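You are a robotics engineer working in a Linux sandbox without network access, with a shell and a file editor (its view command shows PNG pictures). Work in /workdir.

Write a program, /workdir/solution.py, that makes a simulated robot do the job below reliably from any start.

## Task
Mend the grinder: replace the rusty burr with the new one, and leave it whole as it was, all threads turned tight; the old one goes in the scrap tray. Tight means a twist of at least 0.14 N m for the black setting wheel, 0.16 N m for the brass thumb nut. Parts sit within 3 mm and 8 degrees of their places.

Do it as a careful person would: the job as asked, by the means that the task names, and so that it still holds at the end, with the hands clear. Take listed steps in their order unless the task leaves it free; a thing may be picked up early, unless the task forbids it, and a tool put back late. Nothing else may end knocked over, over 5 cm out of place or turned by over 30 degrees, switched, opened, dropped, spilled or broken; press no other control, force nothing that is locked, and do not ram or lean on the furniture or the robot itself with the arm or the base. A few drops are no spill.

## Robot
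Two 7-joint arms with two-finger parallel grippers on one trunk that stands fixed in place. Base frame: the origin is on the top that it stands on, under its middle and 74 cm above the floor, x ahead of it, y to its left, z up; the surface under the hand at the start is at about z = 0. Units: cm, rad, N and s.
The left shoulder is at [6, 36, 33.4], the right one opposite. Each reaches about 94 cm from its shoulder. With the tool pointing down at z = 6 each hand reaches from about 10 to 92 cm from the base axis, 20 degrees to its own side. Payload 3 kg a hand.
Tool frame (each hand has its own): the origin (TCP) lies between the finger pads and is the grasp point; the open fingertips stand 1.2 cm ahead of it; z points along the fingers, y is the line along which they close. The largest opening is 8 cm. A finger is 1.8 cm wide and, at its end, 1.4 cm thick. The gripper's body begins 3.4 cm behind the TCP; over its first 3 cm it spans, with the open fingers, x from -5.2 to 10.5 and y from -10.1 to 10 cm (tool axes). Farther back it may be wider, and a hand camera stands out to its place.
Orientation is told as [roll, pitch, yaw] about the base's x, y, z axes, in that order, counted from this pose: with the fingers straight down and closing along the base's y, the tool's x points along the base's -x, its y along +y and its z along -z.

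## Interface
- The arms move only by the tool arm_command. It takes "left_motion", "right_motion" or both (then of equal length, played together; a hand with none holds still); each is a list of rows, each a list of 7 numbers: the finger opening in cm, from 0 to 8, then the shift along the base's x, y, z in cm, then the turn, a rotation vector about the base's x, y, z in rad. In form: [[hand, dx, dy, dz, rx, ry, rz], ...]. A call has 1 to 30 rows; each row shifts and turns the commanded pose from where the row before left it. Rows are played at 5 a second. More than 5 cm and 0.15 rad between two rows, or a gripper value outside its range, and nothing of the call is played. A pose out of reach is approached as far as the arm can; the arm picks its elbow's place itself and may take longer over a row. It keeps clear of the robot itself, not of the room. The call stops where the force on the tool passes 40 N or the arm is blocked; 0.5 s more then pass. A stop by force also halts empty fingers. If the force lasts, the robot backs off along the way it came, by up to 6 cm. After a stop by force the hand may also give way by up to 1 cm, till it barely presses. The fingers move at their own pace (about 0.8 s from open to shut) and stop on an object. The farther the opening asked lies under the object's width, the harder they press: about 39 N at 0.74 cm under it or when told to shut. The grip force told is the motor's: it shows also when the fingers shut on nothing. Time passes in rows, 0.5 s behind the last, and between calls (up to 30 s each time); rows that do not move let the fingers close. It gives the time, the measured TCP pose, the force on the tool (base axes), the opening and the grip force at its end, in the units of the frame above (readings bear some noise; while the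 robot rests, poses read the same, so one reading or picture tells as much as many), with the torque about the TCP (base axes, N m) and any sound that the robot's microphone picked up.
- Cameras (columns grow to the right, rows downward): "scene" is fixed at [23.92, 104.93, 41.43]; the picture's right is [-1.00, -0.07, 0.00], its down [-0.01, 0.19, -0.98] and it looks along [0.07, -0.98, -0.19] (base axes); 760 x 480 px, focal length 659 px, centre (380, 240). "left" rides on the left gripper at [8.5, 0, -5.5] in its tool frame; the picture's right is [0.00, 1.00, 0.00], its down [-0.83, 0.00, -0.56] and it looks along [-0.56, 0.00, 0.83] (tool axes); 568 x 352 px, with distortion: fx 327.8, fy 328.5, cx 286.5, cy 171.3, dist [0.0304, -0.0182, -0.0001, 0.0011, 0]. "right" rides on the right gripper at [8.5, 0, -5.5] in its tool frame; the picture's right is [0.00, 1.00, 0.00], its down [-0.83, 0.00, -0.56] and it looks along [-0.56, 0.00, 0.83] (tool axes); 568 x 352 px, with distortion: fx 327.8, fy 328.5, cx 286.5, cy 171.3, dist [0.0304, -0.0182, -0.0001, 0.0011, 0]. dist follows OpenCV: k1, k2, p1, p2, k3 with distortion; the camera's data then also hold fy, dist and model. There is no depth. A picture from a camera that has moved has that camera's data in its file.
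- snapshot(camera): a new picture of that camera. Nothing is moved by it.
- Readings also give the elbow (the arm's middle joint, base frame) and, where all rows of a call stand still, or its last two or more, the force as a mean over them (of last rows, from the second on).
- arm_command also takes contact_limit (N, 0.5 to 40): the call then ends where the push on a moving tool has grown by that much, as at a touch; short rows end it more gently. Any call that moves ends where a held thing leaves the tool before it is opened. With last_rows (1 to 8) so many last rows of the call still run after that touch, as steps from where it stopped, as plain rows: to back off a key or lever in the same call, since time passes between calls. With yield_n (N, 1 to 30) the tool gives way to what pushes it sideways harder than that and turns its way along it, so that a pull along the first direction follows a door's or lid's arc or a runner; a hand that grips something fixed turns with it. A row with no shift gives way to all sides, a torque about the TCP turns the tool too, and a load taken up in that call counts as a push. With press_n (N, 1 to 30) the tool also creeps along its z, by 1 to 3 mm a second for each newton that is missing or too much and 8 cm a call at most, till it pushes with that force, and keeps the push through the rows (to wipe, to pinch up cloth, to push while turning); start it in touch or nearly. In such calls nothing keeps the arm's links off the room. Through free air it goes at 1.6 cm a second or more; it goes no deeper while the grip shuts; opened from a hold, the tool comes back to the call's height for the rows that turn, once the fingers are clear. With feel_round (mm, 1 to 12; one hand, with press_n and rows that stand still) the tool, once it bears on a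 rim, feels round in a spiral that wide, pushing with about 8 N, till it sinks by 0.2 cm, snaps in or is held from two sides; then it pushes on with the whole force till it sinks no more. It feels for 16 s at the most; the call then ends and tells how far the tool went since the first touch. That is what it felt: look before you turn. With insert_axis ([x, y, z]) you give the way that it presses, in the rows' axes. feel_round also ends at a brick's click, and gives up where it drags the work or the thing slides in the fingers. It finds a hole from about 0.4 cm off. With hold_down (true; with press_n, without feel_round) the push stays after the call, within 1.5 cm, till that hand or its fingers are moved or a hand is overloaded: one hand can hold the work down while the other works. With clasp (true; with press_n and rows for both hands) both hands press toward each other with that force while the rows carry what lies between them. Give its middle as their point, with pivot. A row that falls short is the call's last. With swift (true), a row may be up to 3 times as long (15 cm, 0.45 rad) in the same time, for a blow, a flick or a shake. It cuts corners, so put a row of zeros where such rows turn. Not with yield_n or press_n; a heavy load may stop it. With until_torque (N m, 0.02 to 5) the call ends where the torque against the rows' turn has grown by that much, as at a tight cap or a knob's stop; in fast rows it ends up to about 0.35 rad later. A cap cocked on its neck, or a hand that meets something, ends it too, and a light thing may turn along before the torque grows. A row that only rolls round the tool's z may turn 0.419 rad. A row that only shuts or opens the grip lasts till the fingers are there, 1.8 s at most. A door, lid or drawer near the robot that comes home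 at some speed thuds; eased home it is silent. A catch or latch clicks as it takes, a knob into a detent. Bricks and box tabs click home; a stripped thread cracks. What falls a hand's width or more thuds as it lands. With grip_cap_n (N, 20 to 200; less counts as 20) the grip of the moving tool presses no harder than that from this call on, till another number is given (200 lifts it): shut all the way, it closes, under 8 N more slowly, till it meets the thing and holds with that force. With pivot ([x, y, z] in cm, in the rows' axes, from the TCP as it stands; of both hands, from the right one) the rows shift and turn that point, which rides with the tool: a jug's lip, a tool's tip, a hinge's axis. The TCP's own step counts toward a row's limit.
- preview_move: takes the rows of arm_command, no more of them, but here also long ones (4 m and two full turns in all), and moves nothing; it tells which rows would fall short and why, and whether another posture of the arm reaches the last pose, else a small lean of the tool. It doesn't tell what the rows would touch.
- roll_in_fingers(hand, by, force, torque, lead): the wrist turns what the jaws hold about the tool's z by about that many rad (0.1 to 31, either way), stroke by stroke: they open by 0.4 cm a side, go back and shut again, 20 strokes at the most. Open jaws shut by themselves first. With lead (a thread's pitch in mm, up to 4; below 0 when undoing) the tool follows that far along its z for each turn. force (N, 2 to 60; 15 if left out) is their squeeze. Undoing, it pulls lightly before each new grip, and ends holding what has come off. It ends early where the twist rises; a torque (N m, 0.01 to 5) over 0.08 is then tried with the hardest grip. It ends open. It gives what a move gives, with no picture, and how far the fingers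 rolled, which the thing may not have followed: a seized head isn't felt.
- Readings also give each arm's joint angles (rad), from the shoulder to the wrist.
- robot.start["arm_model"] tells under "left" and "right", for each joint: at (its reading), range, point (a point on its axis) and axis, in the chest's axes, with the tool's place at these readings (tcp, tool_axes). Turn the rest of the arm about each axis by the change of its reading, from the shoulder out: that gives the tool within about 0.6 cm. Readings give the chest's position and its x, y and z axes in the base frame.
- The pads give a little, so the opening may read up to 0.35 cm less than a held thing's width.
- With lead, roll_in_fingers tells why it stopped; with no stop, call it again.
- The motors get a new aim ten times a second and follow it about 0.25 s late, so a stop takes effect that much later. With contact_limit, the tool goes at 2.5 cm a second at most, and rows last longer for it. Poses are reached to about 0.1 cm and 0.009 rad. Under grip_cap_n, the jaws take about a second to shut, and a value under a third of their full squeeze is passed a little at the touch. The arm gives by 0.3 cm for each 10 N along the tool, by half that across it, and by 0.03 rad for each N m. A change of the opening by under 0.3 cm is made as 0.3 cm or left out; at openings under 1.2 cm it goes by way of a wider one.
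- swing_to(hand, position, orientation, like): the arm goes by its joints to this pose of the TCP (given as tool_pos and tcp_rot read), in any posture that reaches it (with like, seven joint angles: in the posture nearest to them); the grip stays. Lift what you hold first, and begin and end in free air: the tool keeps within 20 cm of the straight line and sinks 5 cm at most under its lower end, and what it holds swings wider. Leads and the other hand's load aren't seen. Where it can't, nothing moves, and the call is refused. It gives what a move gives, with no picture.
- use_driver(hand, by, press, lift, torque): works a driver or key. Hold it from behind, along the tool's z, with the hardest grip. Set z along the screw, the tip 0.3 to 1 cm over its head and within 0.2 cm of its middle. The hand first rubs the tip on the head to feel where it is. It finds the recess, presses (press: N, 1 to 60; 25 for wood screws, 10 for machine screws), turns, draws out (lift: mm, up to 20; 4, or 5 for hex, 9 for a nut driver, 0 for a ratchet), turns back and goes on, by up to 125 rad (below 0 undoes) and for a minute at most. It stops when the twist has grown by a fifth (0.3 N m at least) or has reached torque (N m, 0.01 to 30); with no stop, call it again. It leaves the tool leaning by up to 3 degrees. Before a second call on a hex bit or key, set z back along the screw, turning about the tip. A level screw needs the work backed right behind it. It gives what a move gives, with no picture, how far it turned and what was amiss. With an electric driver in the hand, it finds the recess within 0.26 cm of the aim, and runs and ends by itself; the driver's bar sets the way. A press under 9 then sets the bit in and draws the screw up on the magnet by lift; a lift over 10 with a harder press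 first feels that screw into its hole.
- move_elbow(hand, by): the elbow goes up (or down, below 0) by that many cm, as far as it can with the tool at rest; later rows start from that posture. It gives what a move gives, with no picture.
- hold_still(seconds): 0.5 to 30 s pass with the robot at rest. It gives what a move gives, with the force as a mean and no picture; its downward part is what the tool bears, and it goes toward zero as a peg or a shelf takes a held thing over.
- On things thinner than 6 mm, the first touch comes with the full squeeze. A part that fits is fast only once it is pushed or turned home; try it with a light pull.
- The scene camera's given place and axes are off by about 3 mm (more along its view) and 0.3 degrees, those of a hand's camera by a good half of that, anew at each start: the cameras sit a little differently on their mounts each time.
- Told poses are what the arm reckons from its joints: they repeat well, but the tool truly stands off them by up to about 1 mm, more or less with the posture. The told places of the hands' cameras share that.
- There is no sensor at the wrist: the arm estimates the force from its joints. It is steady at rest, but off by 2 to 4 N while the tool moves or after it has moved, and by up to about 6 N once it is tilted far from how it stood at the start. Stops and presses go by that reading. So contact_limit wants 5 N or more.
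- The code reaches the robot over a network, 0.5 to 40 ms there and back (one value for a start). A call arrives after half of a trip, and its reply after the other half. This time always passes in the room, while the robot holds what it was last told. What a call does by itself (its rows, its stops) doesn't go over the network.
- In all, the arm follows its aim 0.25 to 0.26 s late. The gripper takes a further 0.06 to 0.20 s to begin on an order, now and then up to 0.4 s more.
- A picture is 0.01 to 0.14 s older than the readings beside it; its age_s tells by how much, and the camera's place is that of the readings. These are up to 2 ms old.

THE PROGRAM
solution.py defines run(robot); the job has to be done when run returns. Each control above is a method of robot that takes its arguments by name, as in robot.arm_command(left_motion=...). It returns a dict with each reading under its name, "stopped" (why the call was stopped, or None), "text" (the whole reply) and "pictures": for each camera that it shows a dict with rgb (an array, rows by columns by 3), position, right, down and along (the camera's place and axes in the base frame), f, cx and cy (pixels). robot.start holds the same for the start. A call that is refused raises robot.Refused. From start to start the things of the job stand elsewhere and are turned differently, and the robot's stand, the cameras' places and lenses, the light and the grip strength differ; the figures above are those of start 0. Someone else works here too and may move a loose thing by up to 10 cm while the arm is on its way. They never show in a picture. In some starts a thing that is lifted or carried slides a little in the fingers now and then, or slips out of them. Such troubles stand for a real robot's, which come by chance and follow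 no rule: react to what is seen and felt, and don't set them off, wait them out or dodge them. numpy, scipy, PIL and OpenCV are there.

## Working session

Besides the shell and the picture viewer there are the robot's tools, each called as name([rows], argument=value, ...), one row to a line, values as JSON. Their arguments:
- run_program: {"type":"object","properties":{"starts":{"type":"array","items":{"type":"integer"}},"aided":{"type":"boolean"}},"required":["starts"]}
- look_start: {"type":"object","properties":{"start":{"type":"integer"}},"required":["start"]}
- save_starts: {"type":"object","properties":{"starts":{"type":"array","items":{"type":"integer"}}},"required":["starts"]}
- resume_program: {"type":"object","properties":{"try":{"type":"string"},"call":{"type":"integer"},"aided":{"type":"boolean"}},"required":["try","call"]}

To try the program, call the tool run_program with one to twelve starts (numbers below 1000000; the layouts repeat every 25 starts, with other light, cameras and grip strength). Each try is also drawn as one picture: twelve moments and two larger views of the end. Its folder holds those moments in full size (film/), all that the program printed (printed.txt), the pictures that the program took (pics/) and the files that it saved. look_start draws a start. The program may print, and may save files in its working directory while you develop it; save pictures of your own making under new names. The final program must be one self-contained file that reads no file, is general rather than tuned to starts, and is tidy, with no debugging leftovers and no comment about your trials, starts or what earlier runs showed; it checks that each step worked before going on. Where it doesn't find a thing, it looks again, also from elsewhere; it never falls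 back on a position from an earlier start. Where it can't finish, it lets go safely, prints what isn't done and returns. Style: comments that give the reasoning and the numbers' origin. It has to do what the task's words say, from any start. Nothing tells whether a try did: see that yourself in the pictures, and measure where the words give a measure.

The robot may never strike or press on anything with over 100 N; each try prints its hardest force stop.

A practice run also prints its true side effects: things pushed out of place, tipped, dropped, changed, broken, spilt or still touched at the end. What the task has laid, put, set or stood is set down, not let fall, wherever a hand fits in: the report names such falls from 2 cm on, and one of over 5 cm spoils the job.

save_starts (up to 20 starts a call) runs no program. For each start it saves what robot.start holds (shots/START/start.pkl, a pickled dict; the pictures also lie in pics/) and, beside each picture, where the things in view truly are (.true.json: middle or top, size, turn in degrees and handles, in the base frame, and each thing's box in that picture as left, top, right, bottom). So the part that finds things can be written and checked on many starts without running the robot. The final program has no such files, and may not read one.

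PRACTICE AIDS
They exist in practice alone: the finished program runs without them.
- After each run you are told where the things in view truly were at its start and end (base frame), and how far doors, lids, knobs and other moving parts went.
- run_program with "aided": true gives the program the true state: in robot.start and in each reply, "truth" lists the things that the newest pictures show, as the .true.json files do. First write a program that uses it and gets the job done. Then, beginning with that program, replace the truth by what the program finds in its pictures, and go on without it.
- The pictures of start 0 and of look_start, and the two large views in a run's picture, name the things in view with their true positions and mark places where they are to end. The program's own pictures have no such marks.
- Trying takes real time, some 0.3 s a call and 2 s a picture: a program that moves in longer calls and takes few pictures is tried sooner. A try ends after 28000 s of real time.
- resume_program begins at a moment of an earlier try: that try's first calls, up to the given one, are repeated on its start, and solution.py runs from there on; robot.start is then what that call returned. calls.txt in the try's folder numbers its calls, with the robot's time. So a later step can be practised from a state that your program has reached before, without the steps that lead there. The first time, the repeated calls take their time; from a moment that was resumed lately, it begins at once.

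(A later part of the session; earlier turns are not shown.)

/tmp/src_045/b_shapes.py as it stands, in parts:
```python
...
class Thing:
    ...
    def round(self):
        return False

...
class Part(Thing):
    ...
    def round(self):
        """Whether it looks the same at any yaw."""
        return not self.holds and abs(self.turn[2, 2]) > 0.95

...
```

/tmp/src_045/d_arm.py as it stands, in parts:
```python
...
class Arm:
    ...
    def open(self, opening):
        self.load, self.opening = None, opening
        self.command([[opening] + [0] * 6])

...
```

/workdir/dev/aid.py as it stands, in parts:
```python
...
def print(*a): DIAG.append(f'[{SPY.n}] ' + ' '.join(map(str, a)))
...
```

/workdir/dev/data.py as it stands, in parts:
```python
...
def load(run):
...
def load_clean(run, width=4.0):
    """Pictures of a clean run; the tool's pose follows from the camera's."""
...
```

```bash
cd /workdir; diff /tmp/clean_036.py /tmp/clean_045.py | cut -c1-170; grep -l "askew\|straighten" runs/*/diag.txt | head -20; grep -h "askew\|skewed\|nut is tight" runs/039_start132/diag.txt runs/039_start73/diag.txt runs/044_start81/diag.txt
```

```text
502a503
>     Several are tried, as a lamp's glare and the robot's feet are grey too.
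507c508
<     for index in peaks(scores.max(0), places, 2, size / 2):
---
>     for index in peaks(scores.max(0), places, 6, size / 2):
542,546c543,550
< def shows_hole(part, views):
<     """Whether the face that a standing part turns up has a hole, which is under half as bright as what surrounds it."""
<     top = np.append(part.place[:2], part.world(part.shape.extremes)[:, 2].max())
<     shades = [[sample(view.rgb.mean(2), view.project(top + circle(radius, 0))) for radius in (0.15, 0.6)] for view in views]
<     return any(inside.min() < 0.5 * np.median(outside) for inside, outside in shades)
---
> def hole_evidence(nut, views):
>     """1 if the nut's hole shows where it should, -1 if it does not, and 0 if that face is turned away.
> 
>     By its outline the nut is all but a ball; the hole is under half as bright as the face round it.
>     """
>     shades = [[sample(view.rgb.mean(2), view.project(nut.world(circle(radius, 0)))) for radius in (0.15, 0.6)]
>               for view in views if unit(nut.place - view.camera()[0]) @ nut.turn[:, 2] > 0.6]
>     return max([np.sign(0.5 * np.median(outside) - inside.min()) for inside, outside in shades], default=0)
570,572c574,576
<             quality = fit(part, views, freedom, others) - handicap
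<             trials.append((quality - 0.03 * part.fallen, part.place, part.turn))  # in doubt, it stands upright
<     quality, part.place, part.turn = max(trials, key=lambda trial: trial[0])
---
>             quality = fit(part, views, freedom, others) - handicap - 0.03 * part.fallen  # in doubt, it stands upright
>             trials.append((quality + 0.15 * (part.shape is NUT and hole_evidence(part, views)), quality, part.place, part.turn))
>     _, quality, part.place, part.turn = max(trials, key=lambda trial: trial[0])
589,590c593,594
<     CORNER = np.array([-14.0, -70.0])
<     SIZE = (98, 141)
---
>     CORNER = np.array([-24.0, -70.0])
>     SIZE = (108, 141)
618c622,623
<         free = self.top | (covered & ~strange)
---
>         # Behind the robot the arms swing round, so nothing stands there.
>         free = self.top | (covered & ~strange) | ((self.cells[..., 0] < 0) & (np.abs(self.cells[..., 1]) < 50))
708a714
>         self.mishaps = []  # the poses at which the present step has failed
1038a1045,1047
>         end = bearing + sweep  # only a folded arm with an upright hand gets past the robot's post
>         detours.append([arm.from_polar(22, angle, 0, yaw, lean) for angle, yaw, lean in
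>                         ((bearing, start.yaw, start.lean), (bearing, bearing, 0), (end, end, 0), (end, goal.yaw, goal.lean))])
1085a1095
> SLIDE = 2.0  # the farthest that a part can slide down the fingers and still be held
1090c1100
< FOUND = 0.75  # the merit that find() gives a thing in its right place is 0.85 or more
---
> FOUND = 0.95  # find() gives a thing over 1.0 in its right place, and under 0.9 elsewhere
1101a1112
>         self.bumps = []  # spots on which the part in hand has touched down too early
1205,1206c1216,1221
<         """The usable ones of (merit, pose) pairs, best first; less turning of the wrist breaks ties."""
<         rated = [(merit - 0.15 * abs(pose.yaw - arm.pose.yaw), pose) for merit, pose in rated if merit > -np.inf]
---
>         """The usable ones of (merit, pose) pairs, best first.
> 
>         Less turning of the wrist breaks ties, and a pose at which something has gone wrong loses ground.
>         """
>         doubts = lambda pose: sum(apart(pose.tcp, bad.tcp) < 2 and abs(pose.yaw - bad.yaw) < 0.4 for bad in arm.mishaps)
>         rated = [(merit - 0.15 * abs(pose.yaw - arm.pose.yaw) - doubts(pose), pose) for merit, pose in rated if merit > -np.inf]
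1318a1334
>         scores -= 0.2 * np.maximum(20 - spots[:, 0], 0)  # the nooks between the robot's feet are near the table's edge
1323c1339
<         bounds += [(np.zeros(3), 7, 14)] + [(user.shoulder, 11, 14) for user in self.arms]
---
>         bounds += [(np.zeros(3), 7, 14)] + [(user.shoulder, 11, 14) for user in self.arms] + [(spot, 2, 2) for spot in self.bumps]
1389a1406,1407
>         for arm in self.arms:
>             arm.mishaps = []
1403a1422
>                 self.working.mishaps.append(self.working.pose)
1468,1470c1487,1489
<         if part.mounted:
<             part.mounted = False
<             self.restack()
---
>         part.mounted = False
>         self.restack()
>         if self.by_shaft(part):  # also one that has fallen onto it
1474a1494,1497
>     def by_shaft(self, part):
>         """Whether a part is so near the shaft's line that it may be round it; the hopper's foot is 3.8 cm wide inside."""
>         return apart(part.place, self.grinder.place) < 2.5
> 
1478,1479c1501,1502
<         rise = SHAFT_TOP + 1.3 - arm.load.place[2]
<         if rise <= 0 or apart(arm.load.place, self.grinder.place) > 2:
---
>         rise = SHAFT_TOP + SLIDE - arm.load.place[2]
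>         if rise <= 0 or not self.by_shaft(arm.load):
1496,1497c1519,1520
<         arm.move(pose.shifted(1.5 * UP))
<         # Go down by feel, as the part may have slid; a stop well above the floor is tried again.
---
>         arm.move(pose.shifted(SLIDE * UP))
>         # Go down by feel, if need be till the fingers touch; a stop well above the floor is tried again.
1499c1522
<         beyond = np.clip(part.depth(up) - hand_depth(up) + 0.4, 0.0, 0.5)
---
>         beyond = max(part.depth(up) - hand_depth(up) + 0.4, 0.0)
1502c1525,1526
<             if arm.tcp[2] < pose.tcp[2] + 0.4:
---
>             early = arm.tcp[2] - pose.tcp[2]
>             if early < 0.4:
1504c1528,1530
<         if arm.tcp[2] > pose.tcp[2] + 1.3:
---
>         if early > 1.0:  # it has slid far down the fingers, or something lies there: allow for both
>             part.in_hand[0][:] -= early * up
>             self.bumps.append(pose.tcp)
1506c1532,1533
<             raise Lost(f'something is in the way of the {part.name}')
---
>             raise Lost(f'the {part.name} touches down too early')
>         self.bumps = []
1516c1543
<         self.travel_to_best(arm, self.shaft_poses(arm, part), lambda z: z + SHAFT_TOP + 1.3 - part.seat - part.entry)
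---
>         self.travel_to_best(arm, self.shaft_poses(arm, part), lambda z: z + SHAFT_TOP + SLIDE - part.seat - part.entry)
1541c1568
<             if np.linalg.norm(goal.tcp - arm.tcp) > 2.0:
---
>             if apart(goal.tcp, arm.tcp) > 2.0:
1692c1719
<         if thing in self.parts and apart(near, self.grinder.place) < 2.5 and self.is_on_shaft(thing):
---
>         if thing in self.parts and self.by_shaft(thing) and self.is_on_shaft(thing):
1744c1771,1772
<                 close = sum((self.look_at(arm, spot + UP, 18, lean) for lean in (STRAIGHT_DOWN, 0.0)), [])
---
>                 close = sum((self.look_at(arm, spot + UP, 18, lean) or self.look_at(arm, spot + UP, 27, lean)
>                              for lean in (STRAIGHT_DOWN, 0.0)), [])
1761,1764c1789,1790
<         # The wheel's faces look alike, so they are taken to point as they last did; the nut's hole is underneath.
<         if ((part is self.wheel and trial.turn[:, 2] @ part.turn[:, 2] < 0)
<                 or (part is self.nut and trial.round and shows_hole(trial, views) != trial.fallen)):
<             trial.turn_over()
---
>         if part is self.wheel and trial.turn[:, 2] @ part.turn[:, 2] < 0:
>             trial.turn_over()  # its faces look alike, so they are taken to point as they last did
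1783c1809
<             if count and self.read_survey(views):
---
>             if count and self.read_survey(views) and (not self.missing or count == len(stations) - 1):
runs/029_start65/diag.txt
runs/033_start10/diag.txt
runs/033_start13/diag.txt
runs/033_start3/diag.txt
runs/033_start5/diag.txt
runs/034_start122/diag.txt
[512] The thumb nut is tight, at 0.41 N m.
[598] The thumb nut is tight, at 0.30 N m.
[679] The thumb nut is tight, at 0.45 N m.
[511] The thumb nut is tight, at 0.25 N m.
[352] The thumb nut is tight, at 0.34 N m.
[434] The thumb nut is tight, at 0.31 N m.
```

```bash
cd /workdir; cat dev/data.py; cat dev/tail.py; cat dev/probe.py; cat dev/mkres.py; cat dev/t_back.py | head -60; cat dev/build.sh; cat dev/vt.py | head -80
```

```text
"""Loads the pictures of a run with their camera data, truth and the arm's state."""
import pickle, glob, os, numpy as np, cv2
def load(run):
    L = pickle.load(open(f'{run}/log.pkl', 'rb')); out = []; truth = {}
    files = sorted(f for f in glob.glob(f'{run}/pics/*.png') if not os.path.basename(f).startswith('000_'))
    files.sort(key=lambda f: int(os.path.basename(f).split('_')[0]))
    snaps = [e for e in L if e['call'] == 'snapshot']
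    for e, f in zip(snaps, files):
        side = e['kw']['camera']; assert side in f, (f, side)
        pic = dict(e['cam'][side], rgb=cv2.imread(f)[..., ::-1].copy())
        now = {t['name']: t for t in e['reply'].get('truth', [])}
        truth = {**truth, **now}
        out.append(dict(file=f, side=side, pic=pic, now=now, truth=truth, arm=e['arms'][side], tag=e['tag'], belief=e['belief'], n=e['n'], why=e.get('why')))
    return out
import json
def load_clean(run, width=4.0):
    """Pictures of a clean run; the tool's pose follows from the camera's."""
    CAM = np.array([[0, 1, 0], [-.83, 0, -.56], [-.56, 0, .83]]) / [[1], [1.00125], [1.00125]]; out = []
    for f in sorted((f for f in glob.glob(f'{run}/pics/*.png') if not os.path.basename(f).startswith('000_')), key=lambda f: int(os.path.basename(f).split('_')[0])):
        j = json.load(open(f[:-4] + '.json')); R = np.array([j['right'], j['down'], j['along']]).T @ CAM
        out.append(dict(file=f, n=int(os.path.basename(f).split('_')[0]), side=f[:-4].split('_')[-1], pic=dict(j, rgb=cv2.imread(f)[..., ::-1].copy()),
                        arm=dict(tcp=np.array(j['position']) - R @ [8.5, 0, -5.5], turn=R, width=width if len(out) > 3 else 8.0)))
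    return out
"""python3 dev/tail.py run first last [part]: the calls of a run"""
import pickle,numpy as np,sys
np.set_printoptions(precision=2,suppress=True,linewidth=250)
L=pickle.load(open(f'/workdir/runs/{sys.argv[1]}/log.pkl','rb')); a,b=map(int,sys.argv[2:4]); key=sys.argv[4] if len(sys.argv)>4 else 'zzz'
for e in L:
    if a<=e['n']<=b and e['call']!='preview_move':
        kw=e['kw']; side=kw.get('hand') or kw.get('camera') or ('left' if 'left_motion' in kw else 'right'); r=e['reply']; A=e['arms'][side]
        t=[t for t in r.get('truth',[]) if key in t['name']]
        s=f"{e['n']} {side[0]} {'/'.join(w[:9] for w in e['why'][-4:-1])} "
        if side+'_tool_pos' in r and e['call']!='snapshot': s+=f"{np.array(r[side+'_tool_pos'])} y{A['yaw']:.2f} l{A['lean']:.2f} w{r[side+'_width']} F{np.array(r[side+'_ft_force'])} "+(f"q{np.array(r[side+'_joint angles'])} e{np.round(r[side+'_elbow'])} " if len(sys.argv)>5 else '')
        if t: s+=f"T{t[0]['centre']} {t[0]['yaw']} {t[0]['tilt']} "
        print(s+(r.get('stopped') or '')[15:50])


def run(robot):
    r = robot.start
    print({k: v for k, v in r.items() if k.startswith('left') or k == 'stopped'}, [t for t in r.get('truth', []) if 'hopper' in t['name']])
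"""python3 dev/mkres.py RUN spy_call step_index [missing part]  -> dev/res_state.py, to go on from that call with resume_program"""
import sys,zlib,base64; sys.path.insert(0,'/workdir/dev')
from t_back import *
run,n,step='/workdir/runs/'+sys.argv[1],int(sys.argv[2]),int(sys.argv[3])
j,D,V,L=state(run,n+1); e=[e for e in L if e['n']==n][0]; e2=[e for e in L if e['n']==n+1][0]
arms={h:FakeArm(h) for h in ('left','right')}; views(D[:2],arms)
blob=dict(table={k:np.asarray(v).tolist() for k,v in j.table.__dict__.items() if k!='views'},belief={k:(v[0].tolist(),v[1].tolist(),v[2]) for k,v in e2['belief'].items()},
  mount={h:e['arms'][h]['mount'].tolist() for h in arms},cast={h:a.cast.tolist() for h,a in arms.items()},working='left' if 'left_motion' in e['kw'] else 'right',
  mechanic=[d['side'] for d in D if 'nut' in d['tag']][0],missing=sys.argv[4:],step=step)
import json
open('/workdir/dev/res_state.py','w').write('''

import json, zlib, base64
BLOB = json.loads(zlib.decompress(base64.b64decode(%r)))
class Res(Job):
    def restore(self):
        if BLOB['missing'] and self.robot.start[BLOB['working'] + '_width'] > 1.5: raise Stuck('no slip in this replay')
        self.table = Table.__new__(Table); self.table.__dict__.update({k: np.array(v) for k, v in BLOB['table'].items()})
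        for t in (self.grinder, self.tray, self.board, *self.parts):
            p, r, m = BLOB['belief'][t.name]; t.place, t.turn = np.array(p), np.array(r)
            if m is not None: t.mounted = m
        self.restack()
        for a in self.arms: a.mount[:] = BLOB['mount'][a.side]; a.cast = np.array(BLOB['cast'][a.side])
        self.working, self.mechanic = (self.arms[BLOB[k] == 'right'] for k in ('working', 'mechanic'))
        self.missing = [p for p in self.parts if p.name in BLOB['missing']]
    def steps(self):
        yield 'restore', self.restore
        yield from list(Job.steps(self))[BLOB['step']:]
JOB = Res
''' % base64.b64encode(zlib.compress(json.dumps(blob).encode())).decode())
t=e['reply']['time_s']; print('time',t,[l.strip() for l in open(run+'/calls.txt') if abs(float(l.split()[1])-t)<1.5], blob['mechanic'], blob['working'], list(j.steps())[step][0])
import sys,pickle; sys.path.insert(0,'/workdir/dev')
from vt import *
def state(run,n):
    """The job as it believed things to be at call n of a spy run."""
    k=int(run.split('start')[1]); st=pickle.load(open(f'/workdir/shots/{k%25}/start.pkl','rb'))
    class R: start=st
    j=S.Job(R); D=load(run); L=pickle.load(open(run+'/log.pkl','rb')); V=views(D); j.read_survey(V[:4])
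    e=[e for e in L if e['n']<=n and e['call']=='arm_command'][-1]
    for t in (j.grinder,j.tray,j.board,*j.parts):
        t.place,t.turn,m=e['belief'][t.name]
        if m is not None: t.mounted=m
    j.restack()
    for a in j.arms: a.reply=e['reply']; a.resume(); a.opening=min(a.reading('width'),8)
    return j,D,V,L
if __name__=='__main__':
    j,D,V,L=state('/workdir/runs/039_start133',288); p=j.hopper; j.missing=[p]
    spot=np.array([-7.6,-11.5,0]); print('gap',j.table.gap(spot[None]))
    for v in V:
        if v.d['n']>285: print(v.d['n'],v.d['side'],j.lumps(p,[v],S.grid(spot,1.5,.5)).max().round(2),end=' | ')
    print()
    for n in (288,360):
        j,_,_,_=state('/workdir/runs/039_start133',n); p=j.hopper; j.missing=[p]; arm=j.arms[n>300]; room=j.room(arm,arm.opening)
        for dist in (18,24,30):
            target=np.array([8.5,0,-5.5])+dist*np.array([-.56,0,.83])
            print(arm.side,dist,[(lean,sum(room.merit(arm.make_pose(spot+S.UP-S.Pose(S.UP,y,lean).turn@target,y,lean))>-np.inf for y in S.YAWS)) for lean in (-.3,0,.3,.59,.89)])
        p.stand(spot,0); g=j.rate_grasps(arm,p,False); print(arm.side,'grasps',[(round(m,1),round(q.yaw,1),q.lean) for m,q in sorted(g,key=lambda x:-x[0])[:6]])
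#!/bin/bash
# usage: build.sh [extra files]  -> /workdir/solution.py
cd /workdir/dev
cat src/[a-z]*_*.py "$@" > ../solution.py && python3 -m py_compile ../solution.py && wc -l ../solution.py
"""Helpers for trying the vision on stored pictures."""
import sys, importlib.util, subprocess, glob, numpy as np, cv2
sys.path.insert(0, '/workdir/dev')
from data import load
src = ''.join(open(f).read() for f in sorted(glob.glob('/workdir/dev/src/[a-z]*_*.py'), key=lambda f: f.split('/')[-1].split('_')[0]))
open('/tmp/sol_vt.py', 'w').write(src)
spec = importlib.util.spec_from_file_location('sol', '/tmp/sol_vt.py'); S = importlib.util.module_from_spec(spec); sys.modules['sol'] = S; spec.loader.exec_module(S)
np.set_printoptions(precision=2, suppress=True, linewidth=220)
NAMES = {'grinder': 'grinder body', 'scrap tray': 'scrap tray', 'board': 'spares board', 'thumb nut': 'brass thumb nut', 'crank': 'crank',
         'setting wheel': 'black setting wheel', 'hopper': 'brass hopper', 'rusty burr': 'rusty burr', 'new burr': 'new burr'}
class FakeArm:
    def __init__(s, side): s.side = side; s.mount = np.zeros(6); s.cast = None
    def reading(s, k): return s.width
def views(D, arms=None):
    arms = arms or {h: FakeArm(h) for h in ('left', 'right')}; out = []
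    for d in D:
        a = arms[d['side']]; a.tcp, a.turn, a.width = d['arm']['tcp'], d['arm']['turn'], d['arm']['width']
        v = S.View(d['pic'], a); v.d = d; out.append(v)
    return out
def things(truth):
    T = {t.name: t for t in (S.Thing('grinder', S.BODY), S.Thing('scrap tray', S.TRAY), S.Thing('board', S.BOARD), *S.make_parts())}
    for k in list(T):
        t = truth.get(NAMES[k])
        if t is None: del T[k]; continue
        c = np.array(t['centre'], float); yaw = np.radians(t['yaw'])
        if k == 'crank': c -= 3.585 * S.heading(yaw)
        c[2] = t['foot_top_z'][0]; T[k].stand(c, yaw); T[k].true_tilt = t['tilt']
    return T
PAL = dict(wood=(150, 100, 50), brass=(255, 220, 0), rust=(255, 0, 0), blue=(0, 0, 255), grey=(170, 170, 170), dark=(60, 60, 60), glare=(255, 255, 255))
def classes(v):
    im = np.zeros(v.rgb.shape, np.uint8); im[:] = (0, 120, 0)
    for k, c in PAL.items(): im[v.colours[k] > .5] = c
    return im
def overlay(v, th, others=(), z=1, crop=None, img=None):
    im = cv2.resize((v.rgb if img is None else img).astype(np.uint8), None, fx=z, fy=z, interpolation=cv2.INTER_CUBIC)
    P, N = v.outline(th, others); px = v.project(P); e = v.edge_strength(px, N)
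    for p, s in zip((px + .5) * z - .5, e):
        cv2.circle(im, tuple(np.round(p * 16).astype(int)), 16 if z > 1.5 else 10, (0, 255, 0) if s > .4 else (255, 0, 255), -1, cv2.LINE_AA, 4)
    if crop is not None:
        c = (v.project(th.world(th.shape.cloud.mean(0))) * z).astype(int)
        im = cv2.copyMakeBorder(im, crop, crop, crop, crop, cv2.BORDER_CONSTANT); c = np.clip(c, 0, np.array(im.shape[1::-1]) - 2 * crop)
        im = im[c[1]:c[1] + 2 * crop, c[0]:c[0] + 2 * crop]
    return im
def sheet(ims, cols, out='/workdir/v/m1.png', scale=1):
    h, w = max(i.shape[0] for i in ims), max(i.shape[1] for i in ims); M = np.zeros((h * -(-len(ims) // cols), w * cols, 3), np.uint8)
    for k, i in enumerate(ims): M[k // cols * h:k // cols * h + i.shape[0], k % cols * w:k % cols * w + i.shape[1]] = i
    if scale != 1: M = cv2.resize(M, None, fx=scale, fy=scale, interpolation=cv2.INTER_AREA)
    cv2.imwrite(out, M[..., ::-1])
def stacked(T, names=None):
    g = T['grinder']; sh = S.BODY
    for k, p in T.items():
        if isinstance(p, S.Part) and S.apart(p.place, g.place) < .4 and abs(p.place[2] - p.seat) < .25: sh = sh.carrying(p.shape, p.seat)
    g.shape = sh; return g
import pickle
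def calibrated(run):
    D=load(run); V=views(D); M=pickle.load(open('/workdir/v/mounts.pkl','rb'))
    for v in V: v.mount[:]=M.get((run,v.d['side']),0)
    return D,V
def cases(name=None):
    for c in pickle.load(open('/workdir/v/cases.pkl','rb')):
        if name and c['name']!=name: continue
        arms={h:FakeArm(h) for h in ('left','right')}; views(c['first'][:2],arms); V=views(c['D'],arms)
        for v in V: v.mount[:]=v.d['arm']['mount']
        B=c['B']; P={t.name:t for t in S.make_parts()}; p=P[c['name']]; p.place,p.turn=B[c['name']][:2]
        g=S.Thing('grinder',S.BODY); g.place,g.turn=B['grinder'][:2]
        for k,t in P.items():
            if B[k][2]: g.shape=g.shape.carrying(t.shape,t.seat)
        yield c,V,p,g
```

```bash
cd /workdir; cat > dev/t_crank.py <<'EOF'
"""python3 dev/t_crank.py run [first]: crank yaw against the body's, where it changes"""
import pickle,sys,numpy as np
np.set_printoptions(precision=2,suppress=True,linewidth=250)
L=pickle.load(open(f'/workdir/runs/{sys.argv[1]}/log.pkl','rb')); first=int(sys.argv[2]) if len(sys.argv)>2 else 0
last=None
for e in L:
    T={t['name']:t for t in e['reply'].get('truth',[])}
    if 'crank' in T and 'grinder body' in T and e['n']>=first and (first or any(k in e['tag'] for k in ('put on the crank','put on the thumb','check','skew'))):
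        c,b=T['crank'],T['grinder body']; n=T.get('brass thumb nut',{})
        s=((c['yaw']-b['yaw']+180)%360-180, b['yaw'], c['tilt'], c['foot_top_z'], n.get('foot_top_z'))
        if s!=last: print(e['n'],e['tag'][:18],'/'.join(w[:9] for w in e['why'][-4:-1]),s,n.get('yaw'))
        last=s
EOF
for r in 039_start132 039_start73 044_start81; do echo == $r; python3 dev/t_crank.py $r | cut -c1-130 | tail -42; done
```

```text
== 039_start132
409 put on the crank settle/move/play (0.0, -103.0, 0, [17.6, 21.6], [0.0, 1.7]) -55.0
410 put on the crank shift/move/play (0.0, -103.0, 0, [17.5, 21.5], [0.0, 1.7]) -55.0
413 put on the crank settle/move/play (0.0, -103.0, 0, [17.1, 21.1], [0.0, 1.7]) -55.0
414 put on the crank shift/move/play (0.0, -103.0, 0, [17.2, 21.2], [0.0, 1.7]) -55.0
416 put on the crank put_on_sh/push_home/play (0.0, -103.0, 0, [15.4, 19.4], [0.0, 1.7]) -55.0
417 put on the crank put_on_sh/push_home/feel_down (-1.0, -103.0, 0, [14.3, 18.3], [0.0, 1.7]) -55.0
418 put on the crank put_on_sh/release/open (0.0, -103.0, 4, [13.8, 18.4], [0.0, 1.7]) -55.0
432 put on the thumb n shift/move/play (0.0, -103.0, 4, [13.8, 18.4], [3.0, 4.7]) -55.0
434 put on the thumb n travel_to/travel/play (0.0, -103.0, 4, [13.8, 18.4], [18.5, 20.3]) -55.0
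435 put on the thumb n travel_to/travel/play (0.0, -103.0, 4, [13.8, 18.4], [18.6, 20.3]) -60.0
438 put on the thumb n settle/move/play (0.0, -103.0, 4, [13.8, 18.4], [17.5, 19.2]) -60.0
442 put on the thumb n settle/move/play (0.0, -103.0, 4, [13.8, 18.4], [17.1, 18.8]) -60.0
443 put on the thumb n shift/move/play (0.0, -103.0, 4, [13.8, 18.4], [17.1, 18.9]) -60.0
444 put on the thumb n shift/move/play (0.0, -103.0, 4, [13.8, 18.4], [17.0, 18.7]) -60.0
445 put on the thumb n put_on_sh/push_home/play (0.0, -103.0, 4, [13.8, 18.4], [16.1, 17.8]) -60.0
454 put on the thumb n screw_dow/twist/grip (-1.0, -103.0, 4, [13.8, 18.4], [16.1, 17.8]) -60.0
455 put on the thumb n screw_dow/twist/roll (-1.0, -103.0, 4, [13.8, 18.4], [16.0, 17.7]) 13.0
459 put on the thumb n screw_dow/twist/roll (-1.0, -103.0, 4, [13.8, 18.4], [15.9, 17.6]) 87.0
477 put on the thumb n screw_dow/twist/roll (-1.0, -103.0, 4, [13.8, 18.4], [15.8, 17.5]) -169.0
481 put on the thumb n screw_dow/twist/roll (-1.0, -103.0, 4, [13.8, 18.4], [15.7, 17.4]) -96.0
485 put on the thumb n screw_dow/twist/roll (-1.0, -103.0, 3, [14.0, 18.4], [15.7, 17.4]) 29.0
489 put on the thumb n screw_dow/twist/roll (-1.0, -103.0, 2, [14.0, 18.4], [15.7, 17.4]) -39.0
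492 put on the thumb n screw_dow/twist/roll (-1.0, -103.0, 2, [14.1, 18.4], [15.7, 17.4]) -108.0
495 put on the thumb n screw_dow/twist/roll (-1.0, -103.0, 1, [14.1, 18.3], [15.6, 17.3]) -177.0
498 put on the thumb n screw_dow/twist/roll (-5.0, -103.0, 1, [14.2, 18.3], [15.6, 17.3]) 113.0
502 put on the thumb n screw_dow/twist/roll (-5.0, -103.0, 0, [14.2, 18.3], [15.6, 17.3]) 44.0
505 put on the thumb n screw_dow/twist/roll (-5.0, -103.0, 0, [14.3, 18.3], [15.6, 17.3]) -25.0
508 put on the thumb n screw_dow/twist/roll (-6.0, -103.0, 0, [14.3, 18.3], [15.6, 17.3]) -90.0
536 check the work straighte/twist/roll (-5.0, -103.0, 0, [14.3, 18.3], [15.6, 17.3]) -69.0
548 check the work settle/move/play (-1.0, -103.0, 0, [14.3, 18.3], [15.6, 17.3]) -65.0
550 check the work shift/move/play (0.0, -103.0, 0, [14.3, 18.3], [15.6, 17.3]) -63.0
575 check the work screw_dow/twist/roll (-6.0, -103.0, 0, [14.3, 18.3], [15.6, 17.3]) -119.0
576 check the work screw_dow/twist/open (-5.0, -103.0, 0, [14.3, 18.3], [15.6, 17.3]) -119.0
581 check the work screw_dow/twist/roll (-6.0, -103.0, 0, [14.3, 18.3], [15.6, 17.3]) -129.0
623 check the work straighte/twist/roll (-5.0, -103.0, 0, [14.3, 18.3], [15.6, 17.3]) -129.0
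635 check the work settle/move/play (-2.0, -103.0, 0, [14.3, 18.3], [15.6, 17.3]) -126.0
636 check the work shift/move/play (0.0, -103.0, 0, [14.3, 18.3], [15.6, 17.3]) -124.0
660 check the work screw_dow/twist/roll (-2.0, -103.0, 0, [14.3, 18.3], [15.6, 17.3]) -126.0
662 check the work screw_dow/twist/grip (-1.0, -103.0, 0, [14.3, 18.3], [15.6, 17.3]) -126.0
663 check the work screw_dow/twist/roll (-2.0, -103.0, 0, [14.3, 18.3], [15.6, 17.3]) -126.0
664 check the work screw_dow/twist/open (-1.0, -103.0, 0, [14.3, 18.3], [15.6, 17.3]) -126.0
666 check the work screw_dow/twist/roll (-2.0, -103.0, 0, [14.3, 18.3], [15.6, 17.3]) -126.0
== 039_start73
375 put on the crank take/reach_for/open (-47.0, -28.0, 2, [-0.2, 4.1], [0.0, 1.7]) -84.0
387 put on the crank bring/take/grip (-46.0, -28.0, 2, [-0.2, 4.1], [0.0, 1.7]) -84.0
388 put on the crank shift/move/play (-46.0, -28.0, 2, [2.7, 7.0], [0.0, 1.7]) -84.0
390 put on the crank travel_to/travel/play (-46.0, -28.0, 2, [18.3, 22.6], [0.0, 1.7]) -84.0
391 put on the crank travel_to/travel/play (0.0, -28.0, 0, [18.6, 22.6], [0.0, 1.7]) -84.0
394 put on the crank settle/move/play (0.0, -28.0, 0, [17.5, 21.6], [0.0, 1.7]) -84.0
395 put on the crank shift/move/play (0.0, -28.0, 0, [17.5, 21.5], [0.0, 1.7]) -84.0
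398 put on the crank settle/move/play (-1.0, -28.0, 0, [17.1, 21.1], [0.0, 1.7]) -84.0
399 put on the crank shift/move/play (-1.0, -28.0, 0, [17.1, 21.2], [0.0, 1.7]) -84.0
401 put on the crank put_on_sh/push_home/play (-1.0, -28.0, 0, [14.3, 18.3], [0.0, 1.7]) -84.0
402 put on the crank put_on_sh/release/open (0.0, -28.0, 4, [13.8, 18.4], [0.0, 1.7]) -84.0
418 put on the thumb n shift/move/play (0.0, -28.0, 4, [13.8, 18.4], [3.0, 4.7]) -84.0
420 put on the thumb n travel_to/travel/play (0.0, -28.0, 4, [13.8, 18.4], [21.7, 23.4]) -84.0
421 put on the thumb n travel_to/travel/play (0.0, -28.0, 4, [13.8, 18.4], [21.6, 23.3]) -90.0
422 put on the thumb n travel_to/travel/play (0.0, -28.0, 4, [13.8, 18.4], [18.6, 20.3]) -90.0
425 put on the thumb n settle/move/play (0.0, -28.0, 4, [13.8, 18.4], [17.5, 19.2]) -90.0
429 put on the thumb n settle/move/play (0.0, -28.0, 4, [13.8, 18.4], [17.1, 18.9]) -90.0
430 put on the thumb n shift/move/play (0.0, -28.0, 4, [13.8, 18.4], [17.1, 18.8]) -90.0
432 put on the thumb n put_on_sh/push_home/play (0.0, -28.0, 4, [13.8, 18.4], [16.4, 18.1]) -90.0
433 put on the thumb n put_on_sh/release/open (0.0, -28.0, 4, [13.8, 18.4], [16.1, 17.8]) -91.0
442 put on the thumb n screw_dow/twist/roll (0.0, -28.0, 4, [13.8, 18.4], [16.0, 17.7]) -18.0
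446 put on the thumb n screw_dow/twist/roll (0.0, -28.0, 4, [13.8, 18.4], [15.9, 17.6]) 56.0
454 put on the thumb n screw_dow/twist/roll (0.0, -28.0, 4, [13.8, 18.4], [15.8, 17.5]) -158.0
462 put on the thumb n screw_dow/twist/roll (-1.0, -28.0, 3, [14.0, 18.4], [15.7, 17.4]) -2.0
466 put on the thumb n screw_dow/twist/roll (-1.0, -28.0, 2, [14.0, 18.4], [15.7, 17.4]) -71.0
469 put on the thumb n screw_dow/twist/roll (-1.0, -28.0, 2, [14.1, 18.4], [15.7, 17.4]) -140.0
472 put on the thumb n screw_dow/twist/roll (-1.0, -28.0, 1, [14.1, 18.3], [15.6, 17.3]) 151.0
475 put on the thumb n screw_dow/twist/roll (-1.0, -28.0, 1, [14.2, 18.3], [15.6, 17.3]) 83.0
479 put on the thumb n screw_dow/twist/roll (-1.0, -28.0, 0, [14.2, 18.3], [15.6, 17.3]) 14.0
482 put on the thumb n screw_dow/twist/roll (0.0, -28.0, 0, [14.3, 18.3], [15.6, 17.3]) -56.0
491 put on the thumb n screw_dow/twist/roll (-1.0, -28.0, 0, [14.3, 18.3], [15.6, 17.3]) -119.0
== 044_start81
145 put on the thumb n recover/withdraw/open (0.0, -36.0, 4, [13.8, 18.4], [0.0, 1.7]) -119.0
204 put on the thumb n shift/move/play (0.0, -36.0, 4, [13.8, 18.4], [3.0, 4.7]) -119.0
206 put on the thumb n travel_to/travel/play (0.0, -36.0, 4, [13.8, 18.4], [38.1, 39.8]) -119.0
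207 put on the thumb n travel_to/travel/play (0.0, -36.0, 4, [13.8, 18.4], [38.0, 39.7]) -119.0
208 put on the thumb n travel_to/travel/play (0.0, -36.0, 4, [13.8, 18.4], [37.4, 41.2]) -179.0
209 put on the thumb n travel_to/travel/play (0.0, -36.0, 4, [13.8, 18.4], [37.5, 41.2]) 98.0
211 put on the thumb n travel_to/travel/play (0.0, -36.0, 4, [13.8, 18.4], [38.0, 39.7]) 1.0
213 put on the thumb n travel_to/travel/play (0.0, -36.0, 4, [13.8, 18.4], [38.1, 39.8]) 1.0
214 put on the thumb n travel_to/travel/play (0.0, -36.0, 4, [13.8, 18.4], [5.0, 6.7]) 1.0
216 put on the thumb n set_down/move/play (0.0, -36.0, 4, [13.8, 18.4], [2.1, 3.8]) 1.0
217 put on the thumb n set_down/move/play (0.0, -36.0, 4, [13.8, 18.4], [0.0, 1.7]) 1.0
247 put on the thumb n shift/move/play (0.0, -36.0, 4, [13.8, 18.4], [3.0, 4.7]) 1.0
249 put on the thumb n travel_to/travel/play (0.0, -36.0, 4, [13.8, 18.4], [21.7, 23.4]) 1.0
251 put on the thumb n travel_to/travel/play (0.0, -36.0, 4, [13.8, 18.4], [18.7, 20.4]) 1.0
254 put on the thumb n settle/move/play (0.0, -36.0, 4, [13.8, 18.4], [17.6, 19.3]) 1.0
256 put on the thumb n shift/move/play (0.0, -36.0, 4, [13.8, 18.4], [17.4, 19.1]) 1.0
258 put on the thumb n settle/move/play (0.0, -36.0, 4, [13.8, 18.4], [17.2, 18.9]) 1.0
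259 put on the thumb n shift/move/play (0.0, -36.0, 4, [13.8, 18.4], [17.1, 18.8]) 1.0
261 put on the thumb n put_on_sh/push_home/play (0.0, -36.0, 4, [13.8, 18.4], [16.1, 17.8]) 0.0
271 put on the thumb n screw_dow/twist/roll (0.0, -36.0, 4, [13.8, 18.4], [16.0, 17.7]) 74.0
275 put on the thumb n screw_dow/twist/roll (0.0, -36.0, 4, [13.8, 18.4], [15.9, 17.6]) 147.0
283 put on the thumb n screw_dow/twist/roll (0.0, -36.0, 4, [13.8, 18.4], [15.8, 17.5]) -66.0
291 put on the thumb n screw_dow/twist/roll (0.0, -36.0, 3, [14.0, 18.4], [15.7, 17.4]) 88.0
295 put on the thumb n screw_dow/twist/roll (0.0, -36.0, 2, [14.0, 18.4], [15.7, 17.4]) 20.0
298 put on the thumb n screw_dow/twist/roll (-1.0, -36.0, 2, [14.1, 18.4], [15.7, 17.4]) -49.0
301 put on the thumb n screw_dow/twist/roll (-1.0, -36.0, 1, [14.1, 18.3], [15.6, 17.3]) -118.0
303 put on the thumb n screw_dow/twist/grip (1.0, -36.0, 1, [14.2, 18.3], [15.6, 17.3]) -118.0
304 put on the thumb n screw_dow/twist/roll (-6.0, -36.0, 1, [14.2, 18.3], [15.6, 17.3]) 174.0
305 put on the thumb n screw_dow/twist/open (-4.0, -36.0, 1, [14.2, 18.3], [15.6, 17.3]) 174.0
307 put on the thumb n screw_dow/twist/grip (-6.0, -36.0, 0, [14.3, 18.3], [15.6, 17.3]) 174.0
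309 put on the thumb n screw_dow/twist/open (-6.0, -36.0, 0, [14.2, 18.3], [15.6, 17.3]) 105.0
311 put on the thumb n screw_dow/twist/roll (-3.0, -36.0, 0, [14.3, 18.3], [15.6, 17.3]) 38.0
387 check the work settle/move/play (-1.0, -36.0, 0, [14.3, 18.3], [15.6, 17.3]) -20.0
388 check the work shift/move/play (-1.0, -35.0, 0, [14.3, 18.3], [15.6, 17.3]) -19.0
```

```bash
cd /workdir; cat > /tmp/x.py <<'EOF'
import sys; sys.path.insert(0,'/workdir/dev')
from data import *
np.set_printoptions(precision=1,suppress=True)
for s in (141,142,145,147):
    run=f'runs/045_start{s}'; D=load_clean(run); C=[l.split() for l in open(run+'/calls.txt')]
    snaps=[int(c[0]) for c in C if c[-1]=='snapshot']
    print(s,len(D),len(snaps),len(C))
    print(' | '.join(f"{n} {d['side'][0]} z{d['arm']['tcp'][2]:.1f}" for n,d in list(zip(snaps,D))[-36:]))
EOF
python3 /tmp/x.py; python3 dev/tail.py 039_start132 612 668 | cut -c1-150; head -3 runs/045_start141/calls.txt
```

```text
141 80 80 802
428 l z18.8 | 441 l z7.2 | 444 l z1.3 | 455 l z19.9 | 459 l z18.7 | 465 l z17.3 | 530 l z27.3 | 533 l z27.4 | 539 l z20.8 | 542 l z16.8 | 568 l z20.8 | 571 l z16.8 | 575 l z16.8 | 591 l z27.4 | 594 l z27.4 | 600 l z20.8 | 603 l z16.8 | 630 l z20.8 | 633 l z16.8 | 637 l z16.8 | 655 l z27.3 | 658 l z27.4 | 664 l z20.8 | 667 l z16.8 | 694 l z20.9 | 697 l z16.8 | 701 l z16.9 | 731 l z27.4 | 734 l z27.4 | 740 l z20.8 | 743 l z16.8 | 771 l z20.8 | 774 l z16.9 | 778 l z16.8 | 795 l z27.3 | 798 l z27.3
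142 77 77 790
380 r z18.7 | 394 r z7.3 | 397 r z1.3 | 406 r z19.9 | 410 r z18.8 | 416 r z17.3 | 482 r z27.4 | 485 r z27.4 | 491 r z20.9 | 494 r z16.9 | 521 r z20.9 | 524 r z16.9 | 528 r z16.9 | 558 r z27.4 | 561 r z27.4 | 567 r z20.9 | 570 r z16.8 | 597 r z20.9 | 600 r z16.9 | 604 r z16.9 | 626 r z27.4 | 630 r z27.4 | 636 r z20.9 | 639 r z16.9 | 666 r z20.9 | 669 r z16.9 | 673 r z16.8 | 707 r z27.4 | 710 r z27.4 | 716 r z20.8 | 719 r z16.9 | 746 r z20.9 | 749 r z16.9 | 753 r z16.9 | 783 r z27.4 | 786 r z27.4
145 77 77 763
375 l z18.8 | 388 l z7.2 | 391 l z1.2 | 401 l z19.8 | 405 l z18.7 | 411 l z17.3 | 473 l z27.3 | 476 l z27.4 | 482 l z20.8 | 485 l z16.8 | 512 l z20.8 | 515 l z16.9 | 519 l z16.8 | 537 l z27.3 | 540 l z27.4 | 546 l z20.9 | 549 l z16.8 | 575 l z20.9 | 578 l z16.8 | 582 l z16.8 | 606 l z27.3 | 609 l z27.4 | 615 l z20.8 | 618 l z16.8 | 645 l z20.9 | 648 l z16.9 | 652 l z16.8 | 685 l z27.4 | 688 l z27.3 | 694 l z20.8 | 697 l z16.9 | 724 l z20.8 | 727 l z16.8 | 729 l z16.8 | 756 l z27.3 | 759 l z27.3
147 77 77 855
409 l z18.8 | 422 l z7.1 | 425 l z1.2 | 436 l z19.8 | 440 l z18.7 | 446 l z17.2 | 534 l z27.3 | 537 l z27.3 | 543 l z20.8 | 546 l z16.8 | 573 l z20.7 | 576 l z16.8 | 578 l z16.8 | 627 l z27.3 | 630 l z27.3 | 636 l z20.8 | 639 l z16.8 | 666 l z20.7 | 669 l z16.8 | 671 l z16.8 | 697 l z27.3 | 700 l z27.3 | 707 l z20.7 | 710 l z16.8 | 737 l z20.8 | 740 l z16.8 | 744 l z16.8 | 785 l z27.3 | 788 l z27.3 | 794 l z20.8 | 797 l z16.8 | 824 l z20.8 | 827 l z16.8 | 829 l z16.8 | 848 l z27.3 | 851 l z27.3
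612 r travel_to/travel/play [17.37 15.75 27.41] y-0.36 l0.00 w4.4 F[-0.9  1.2  0.1] 
613 r travel_to/travel/play [17.34 15.66 20.79] y-0.36 l0.00 w4.4 F[-0.3  0.5  0.9] 
615 r straighte/reach_for/see 
616 r reach_for/move/play [17.44 15.71 20.85] y-0.36 l0.00 w4.4 F[-0.7  1.4  0.1] 
617 r reach_for/move/play [17.36 15.71 16.83] y-0.36 l0.00 w4.4 F[-1.   1.4  1.4] 
618 r straighte/reach_for/see 
619 r settle/move/play [17.38 15.7  16.86] y-0.36 l0.00 w4.4 F[-0.8  1.4  1.5] 
620 r shift/move/play [17.54 15.64 16.89] y-0.36 l0.00 w4.4 F[0.  1.9 0.6] 
621 r shift/move/play [17.46 15.7  16.91] y-0.36 l0.00 w4.4 F[-0.8  2.   0.9] 
622 r straighte/twist/grip [17.45 15.67 16.9 ] y-0.36 l0.00 w2.44 F[-1.2  1.1  1.1] 
623 r straighte/twist/roll [17.46 15.7  16.94] y0.44 l0.00 w2.44 F[-2.3  0.7 -0.6] 
624 r straighte/twist/open [17.46 15.7  16.93] y0.44 l0.00 w3.42 F[-1.9  0.4 -0.8] 
625 r straighte/withdraw/open [17.46 15.7  16.93] y0.44 l0.00 w4.42 F[-2.3  0.4 -0.6] 
626 r withdraw/move/play [17.42 15.66 20.73] y0.44 l0.00 w4.42 F[-0.4  0.1 -0.4] 
628 r travel_to/travel/play [17.44 15.67 21.07] y0.44 l0.00 w4.42 F[-1.3  0.2 -1.2] 
629 r travel_to/travel/play [15.2   8.97 21.06] y3.93 l0.00 w4.42 F[-0.5  1.5 -0.1] 
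631 r settle/move/play [15.08  8.96 17.05] y3.93 l0.00 w4.42 F[-1.  -0.2  0.9] 
632 r shift/move/play [15.27  9.01 17.16] y3.93 l0.00 w4.42 F[-0.7  1.3 -0.4] 
633 r shift/move/play [15.16  8.9  17.04] y3.93 l0.00 w4.42 F[-0.3  0.3 -0.1] 
634 r check/straighte/grip [15.16  8.91 17.03] y3.93 l0.00 w2.32 F[-0.3  1.8  0.2] 
635 r settle/move/play [15.65  8.8  17.04] y4.03 l0.00 w2.32 F[-7.3  0.8  2.1] 
636 r shift/move/play [15.84  8.78 17.04] y4.03 l0.00 w2.32 F[-7.8  3.1  0.1] 
637 r shift/move/play [15.9   8.77 17.06] y4.03 l0.00 w2.32 F[-8.2  1.7 -0.1] 
638 r straighte/withdraw/open [15.9   8.77 17.05] y4.03 l0.00 w4.02 F[-0.8  1.4  0.1] 
639 r withdraw/move/play [16.12  8.79 20.8 ] y4.03 l0.00 w4.02 F[ 0.2  1.6 -0.2] 
640 r straighte/reach_for/open [16.13  8.79 20.78] y4.03 l0.00 w4.42 F[ 0.1  1.6 -0.2] 
642 r travel_to/travel/play [16.12  8.76 20.89] y4.03 l0.00 w4.42 F[-0.1  0.9 -0.3] 
643 r travel_to/travel/play [17.32 15.23 20.86] y-0.09 l0.00 w4.42 F[-0.7  0.3  0.5] 
644 r travel_to/travel/play [17.38 15.72 20.86] y-0.36 l0.00 w4.42 F[-1.9  0.1 -0.5] 
646 r straighte/reach_for/see 
647 r reach_for/move/play [17.39 15.7  20.86] y-0.36 l0.00 w4.42 F[-1.7  0.1 -0.6] 
648 r reach_for/move/play [17.37 15.79 16.89] y-0.36 l0.00 w4.42 F[-0.8  0.7  0.7] 
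649 r straighte/reach_for/see 
650 r settle/move/play [17.39 15.78 16.9 ] y-0.36 l0.00 w4.42 F[-0.9  0.8  0.7] 
651 r shift/move/play [17.51 15.61 16.9 ] y-0.36 l0.00 w4.42 F[-1.3  0.5 -0.6] 
652 r shift/move/play [17.48 15.71 16.89] y-0.36 l0.00 w4.42 F[-0.7  0.5  0.5] 
653 r straighte/screw_dow/see 
654 r settle/move/play [17.39 15.68 16.87] y-0.36 l0.00 w4.42 F[-0.8  0.8 -0.4] 
655 r shift/move/play [17.4  15.68 16.87] y-0.36 l0.00 w4.42 F[-0.9  0.7 -0.4] 
656 r shift/move/play [17.51 15.74 16.97] y-0.36 l0.00 w4.42 F[-1.2  0.9  0.1] 
658 r straighte/screw_dow/roll [17.56 15.74 16.94] y4.64 l0.00 w4.42 F[-0.3  0.9  0.3] 
659 r screw_dow/twist/grip [17.4  15.71 16.94] y4.64 l0.00 w2.4 F[-3.8 -1.1 -1. ] 
660 r screw_dow/twist/roll [17.53 15.71 16.87] y3.44 l0.00 w2.44 F[ 0.8 -0.6  0.3] 
661 r screw_dow/twist/open [17.5  15.72 16.88] y3.44 l0.00 w3.42 F[-1.1 -0.2  0.8] 
662 r screw_dow/twist/grip [17.51 15.7  16.88] y3.44 l0.00 w2.42 F[-1.4  1.5  0.4] 
663 r screw_dow/twist/roll [17.57 15.67 16.86] y3.19 l0.00 w2.44 F[ 1.5 -1.9  2.4] 
664 r screw_dow/twist/open [17.58 15.67 16.85] y3.19 l0.00 w3.42 F[-1.7  0.9  0. ] 
665 r screw_dow/twist/grip [17.58 15.67 16.85] y3.19 l0.00 w2.44 F[-1.3 -0.8  1.4] 
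666 r screw_dow/twist/roll [17.52 15.65 16.81] y2.94 l0.00 w2.44 F[ 0.6 -2.7  1. ] 
667 r screw_dow/twist/open [17.52 15.74 16.91] y2.94 l0.00 w3.42 F[-1.6  1.3 -0.3] 
668 r screw_dow/twist/grip [17.5  15.64 16.88] y2.94 l0.00 w2.42 F[-0.2 -1.3  1. ] 
1 0.9 s arm_command
2 1.7 s arm_command
3 3.8 s arm_command
```

```bash
cd /workdir; cat > /tmp/x.py <<'EOF'
import pickle,glob,numpy as np
rows=[]
for f in sorted(glob.glob('runs/0[2-4]*_start*/log.pkl')):
    try: L=pickle.load(open(f,'rb'))
    except Exception: continue
    seq=[];wy=None;dz=[];F=[]
    for e in L:
        T={t['name']:t for t in e['reply'].get('truth',[])}
        if 'put on the thumb' in e.get('tag','') and 'screw_down' in (e.get('why') or []) and 'crank' in T and 'grinder body' in T and e['call']=='arm_command':
            c,b=T['crank'],T['grinder body']; seq.append(((c['yaw']-b['yaw']+180)%360-180))
            side='left' if 'left_motion' in e['kw'] else 'right'
            if 'roll' in e['why'] and 'twist' in e['why']: dz.append(e['reply'][side+'_tool_pos'][2]); F.append(e['reply'][side+'_ft_force'])
            if 'black setting wheel' in T: wy=(T['black setting wheel']['yaw']-b['yaw'])%360
    if seq: rows.append((int(f.split('start')[1].split('/')[0]),f[5:8],seq[0],seq[-1],min(seq),wy,side[0],np.round(np.mean(dz[-5:]),2),np.round(np.mean(F[-5:],0),1)))
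for r in sorted(rows,key=lambda r:r[:2]): print(*r)
EOF
python3 /tmp/x.py
```

```text
31 026 0.0 0.0 0.0 220.0 l 16.88 [-2.1 -4.9 -0. ]
36 026 0.0 0.0 0.0 273.0 l 16.9 [ 1.  -3.2 -0.7]
41 026 -1.0 -2.0 -2.0 242.0 l 16.87 [-0.8  4.7  1.7]
50 027 0.0 -1.0 -1.0 126.0 r 16.89 [ 1.1 -3.2  1.5]
51 027 0.0 -1.0 -1.0 135.0 l 16.9 [ 0.9 -0.5  1.7]
52 027 0.0 -5.0 -5.0 27.0 l 16.89 [2.5 4.3 0.5]
52 028 0.0 -4.0 -4.0 25.0 l 16.86 [ 3.1 -5.8 -0.7]
53 027 0.0 -1.0 -1.0 6.0 l 16.93 [-0.4 -1.5  0.9]
55 027 0.0 -6.0 -7.0 57.0 r 16.91 [ 0.7  0.7 -0.4]
55 028 0.0 -1.0 -1.0 131.0 r 16.88 [ 2.2 -0.7 -0.4]
57 027 0.0 -1.0 -1.0 161.0 r 16.92 [0.8 4.  2.1]
58 027 0.0 -1.0 -1.0 247.0 l 16.9 [0.8 4.3 1.2]
59 027 0.0 -6.0 -6.0 149.0 l 16.9 [-2.2  1.2 -0.5]
59 028 0.0 -1.0 -1.0 154.0 l 16.88 [-2.4  0.4 -2. ]
60 027 0.0 -4.0 -4.0 34.0 r 16.92 [-1.1  2.   1.2]
62 027 0.0 -1.0 -1.0 86.0 r 16.91 [ 0.8  0.4 -0.5]
63 027 0.0 0.0 0.0 234.0 r 16.9 [0.1 1.6 0.2]
64 029 0.0 -1.0 -1.0 252.0 l 16.91 [ 1.5 -2.6 -0.3]
65 029 0.0 -1.0 -1.0 157.0 l 16.9 [0.  2.3 0.8]
66 029 0.0 -1.0 -1.0 239.0 l 16.88 [-2.1  4.6  2.8]
67 029 0.0 0.0 -1.0 145.0 r 16.91 [-0.2  0.9 -0.2]
68 029 0.0 -2.0 -2.0 183.0 l 16.93 [-0.9 -1.2 -1.6]
72 035 0.0 -2.0 -2.0 207.0 l 16.88 [ 0.6 -0.   0.8]
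73 039 0.0 -1.0 -1.0 250.0 l 16.94 [-0.5 -0.3  0.3]
77 029 0.0 -2.0 -2.0 28.0 l 17.06 [-0.3 -1.6 -0.8]
79 044 0.0 -1.0 -1.0 0.0 l 16.93 [ 0.7 -0.   0.5]
80 035 0.0 0.0 0.0 218.0 r 16.86 [-2.7  2.4 -0.1]
81 044 0.0 -3.0 -6.0 0.0 l 16.84 [ 0.6 -0.5  2.7]
83 039 0.0 -1.0 -1.0 175.0 l 16.88 [-0.6 -1.1 -0.4]
85 029 0.0 -1.0 -1.0 169.0 r 16.85 [-2.7  3.6 -1.4]
88 035 -1.0 -1.0 -1.0 236.0 r 16.83 [ 3.7 -2.1 -0.2]
90 035 0.0 -1.0 -1.0 248.0 l 16.88 [-2.3 -0.6  0.6]
97 035 0.0 -1.0 -1.0 197.0 l 16.87 [ 0.  -2.3 -0.9]
98 035 0.0 -2.0 -2.0 158.0 l 16.88 [ 0.2 -0.6 -0.9]
105 031 0.0 0.0 -1.0 218.0 r 16.88 [ 4.  -2.9  1.3]
107 031 0.0 0.0 0.0 164.0 r 16.91 [-0.4  0.4 -1. ]
108 031 0.0 -1.0 -1.0 236.0 l 16.92 [ 0.6 -0.5  0.9]
110 031 0.0 -1.0 -1.0 157.0 r 16.9 [-3.6 -3.7  1.3]
122 034 0.0 -5.0 -5.0 162.0 l 16.88 [ 1.5 -1.6  0.3]
132 039 0.0 -6.0 -6.0 190.0 r 16.87 [ 2.1 -0.9  0.6]
133 041 0.0 0.0 0.0 237.0 l 16.89 [-1.1  1.1 -0.9]
```

```bash
cd /workdir; grep -c Trying runs/045_start1{41,42,45,47,37}/printed.txt; cat runs/045_start137/printed.txt; for s in 142:470 145:461 147:522 141:518; do sed -n "${s##*:},+13p" runs/045_start${s%%:*}/calls.txt | tr '\n' ';'; echo; done
```

```text
runs/045_start141/printed.txt:1
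runs/045_start142/printed.txt:0
runs/045_start145/printed.txt:0
runs/045_start147/printed.txt:0
runs/045_start137/printed.txt:5
Trying again: the thumb nut slipped out of the fingers.
Trying again: the setting wheel is not where it was.
The setting wheel is tight, at 0.31 N m.
Trying again: the crank slipped out of the fingers.
Trying again: the crank slipped out of the fingers.
Trying again: the crank needs a fresh look.
Stopped: no hand can get at the thumb nut.  Not done: put on the thumb nut tight; check the work.
470 642.1 s arm_command;471 643.0 s arm_command;472 644.0 s arm_command;473 644.9 s arm_command;474 645.6 s arm_command;475 647.0 s arm_command;476 648.0 s arm_command;477 649.1 s arm_command;478 650.2 s arm_command;479 650.7 s preview_move;480 651.6 s arm_command;481 652.6 s arm_command;482 652.6 s snapshot;483 653.2 s preview_move;
461 640.8 s arm_command;462 642.0 s arm_command;463 643.3 s arm_command;464 644.3 s arm_command;465 645.0 s arm_command;466 646.0 s arm_command;467 647.0 s arm_command;468 648.1 s arm_command;469 649.2 s arm_command;470 649.6 s preview_move;471 650.5 s arm_command;472 651.5 s arm_command;473 651.5 s snapshot;474 651.9 s preview_move;
522 699.8 s arm_command;523 700.7 s arm_command;524 701.6 s arm_command;525 702.5 s arm_command;526 703.2 s arm_command;527 704.1 s arm_command;528 705.1 s arm_command;529 706.2 s arm_command;530 707.3 s arm_command;531 707.8 s preview_move;532 708.7 s arm_command;533 709.6 s arm_command;534 709.6 s snapshot;535 710.1 s preview_move;
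518 705.1 s arm_command;519 705.9 s arm_command;520 706.8 s arm_command;521 707.7 s arm_command;522 708.5 s arm_command;523 709.4 s arm_command;524 710.4 s arm_command;525 711.5 s arm_command;526 712.6 s arm_command;527 713.1 s preview_move;528 714.0 s arm_command;529 714.9 s arm_command;530 714.9 s snapshot;531 715.5 s preview_move;
```

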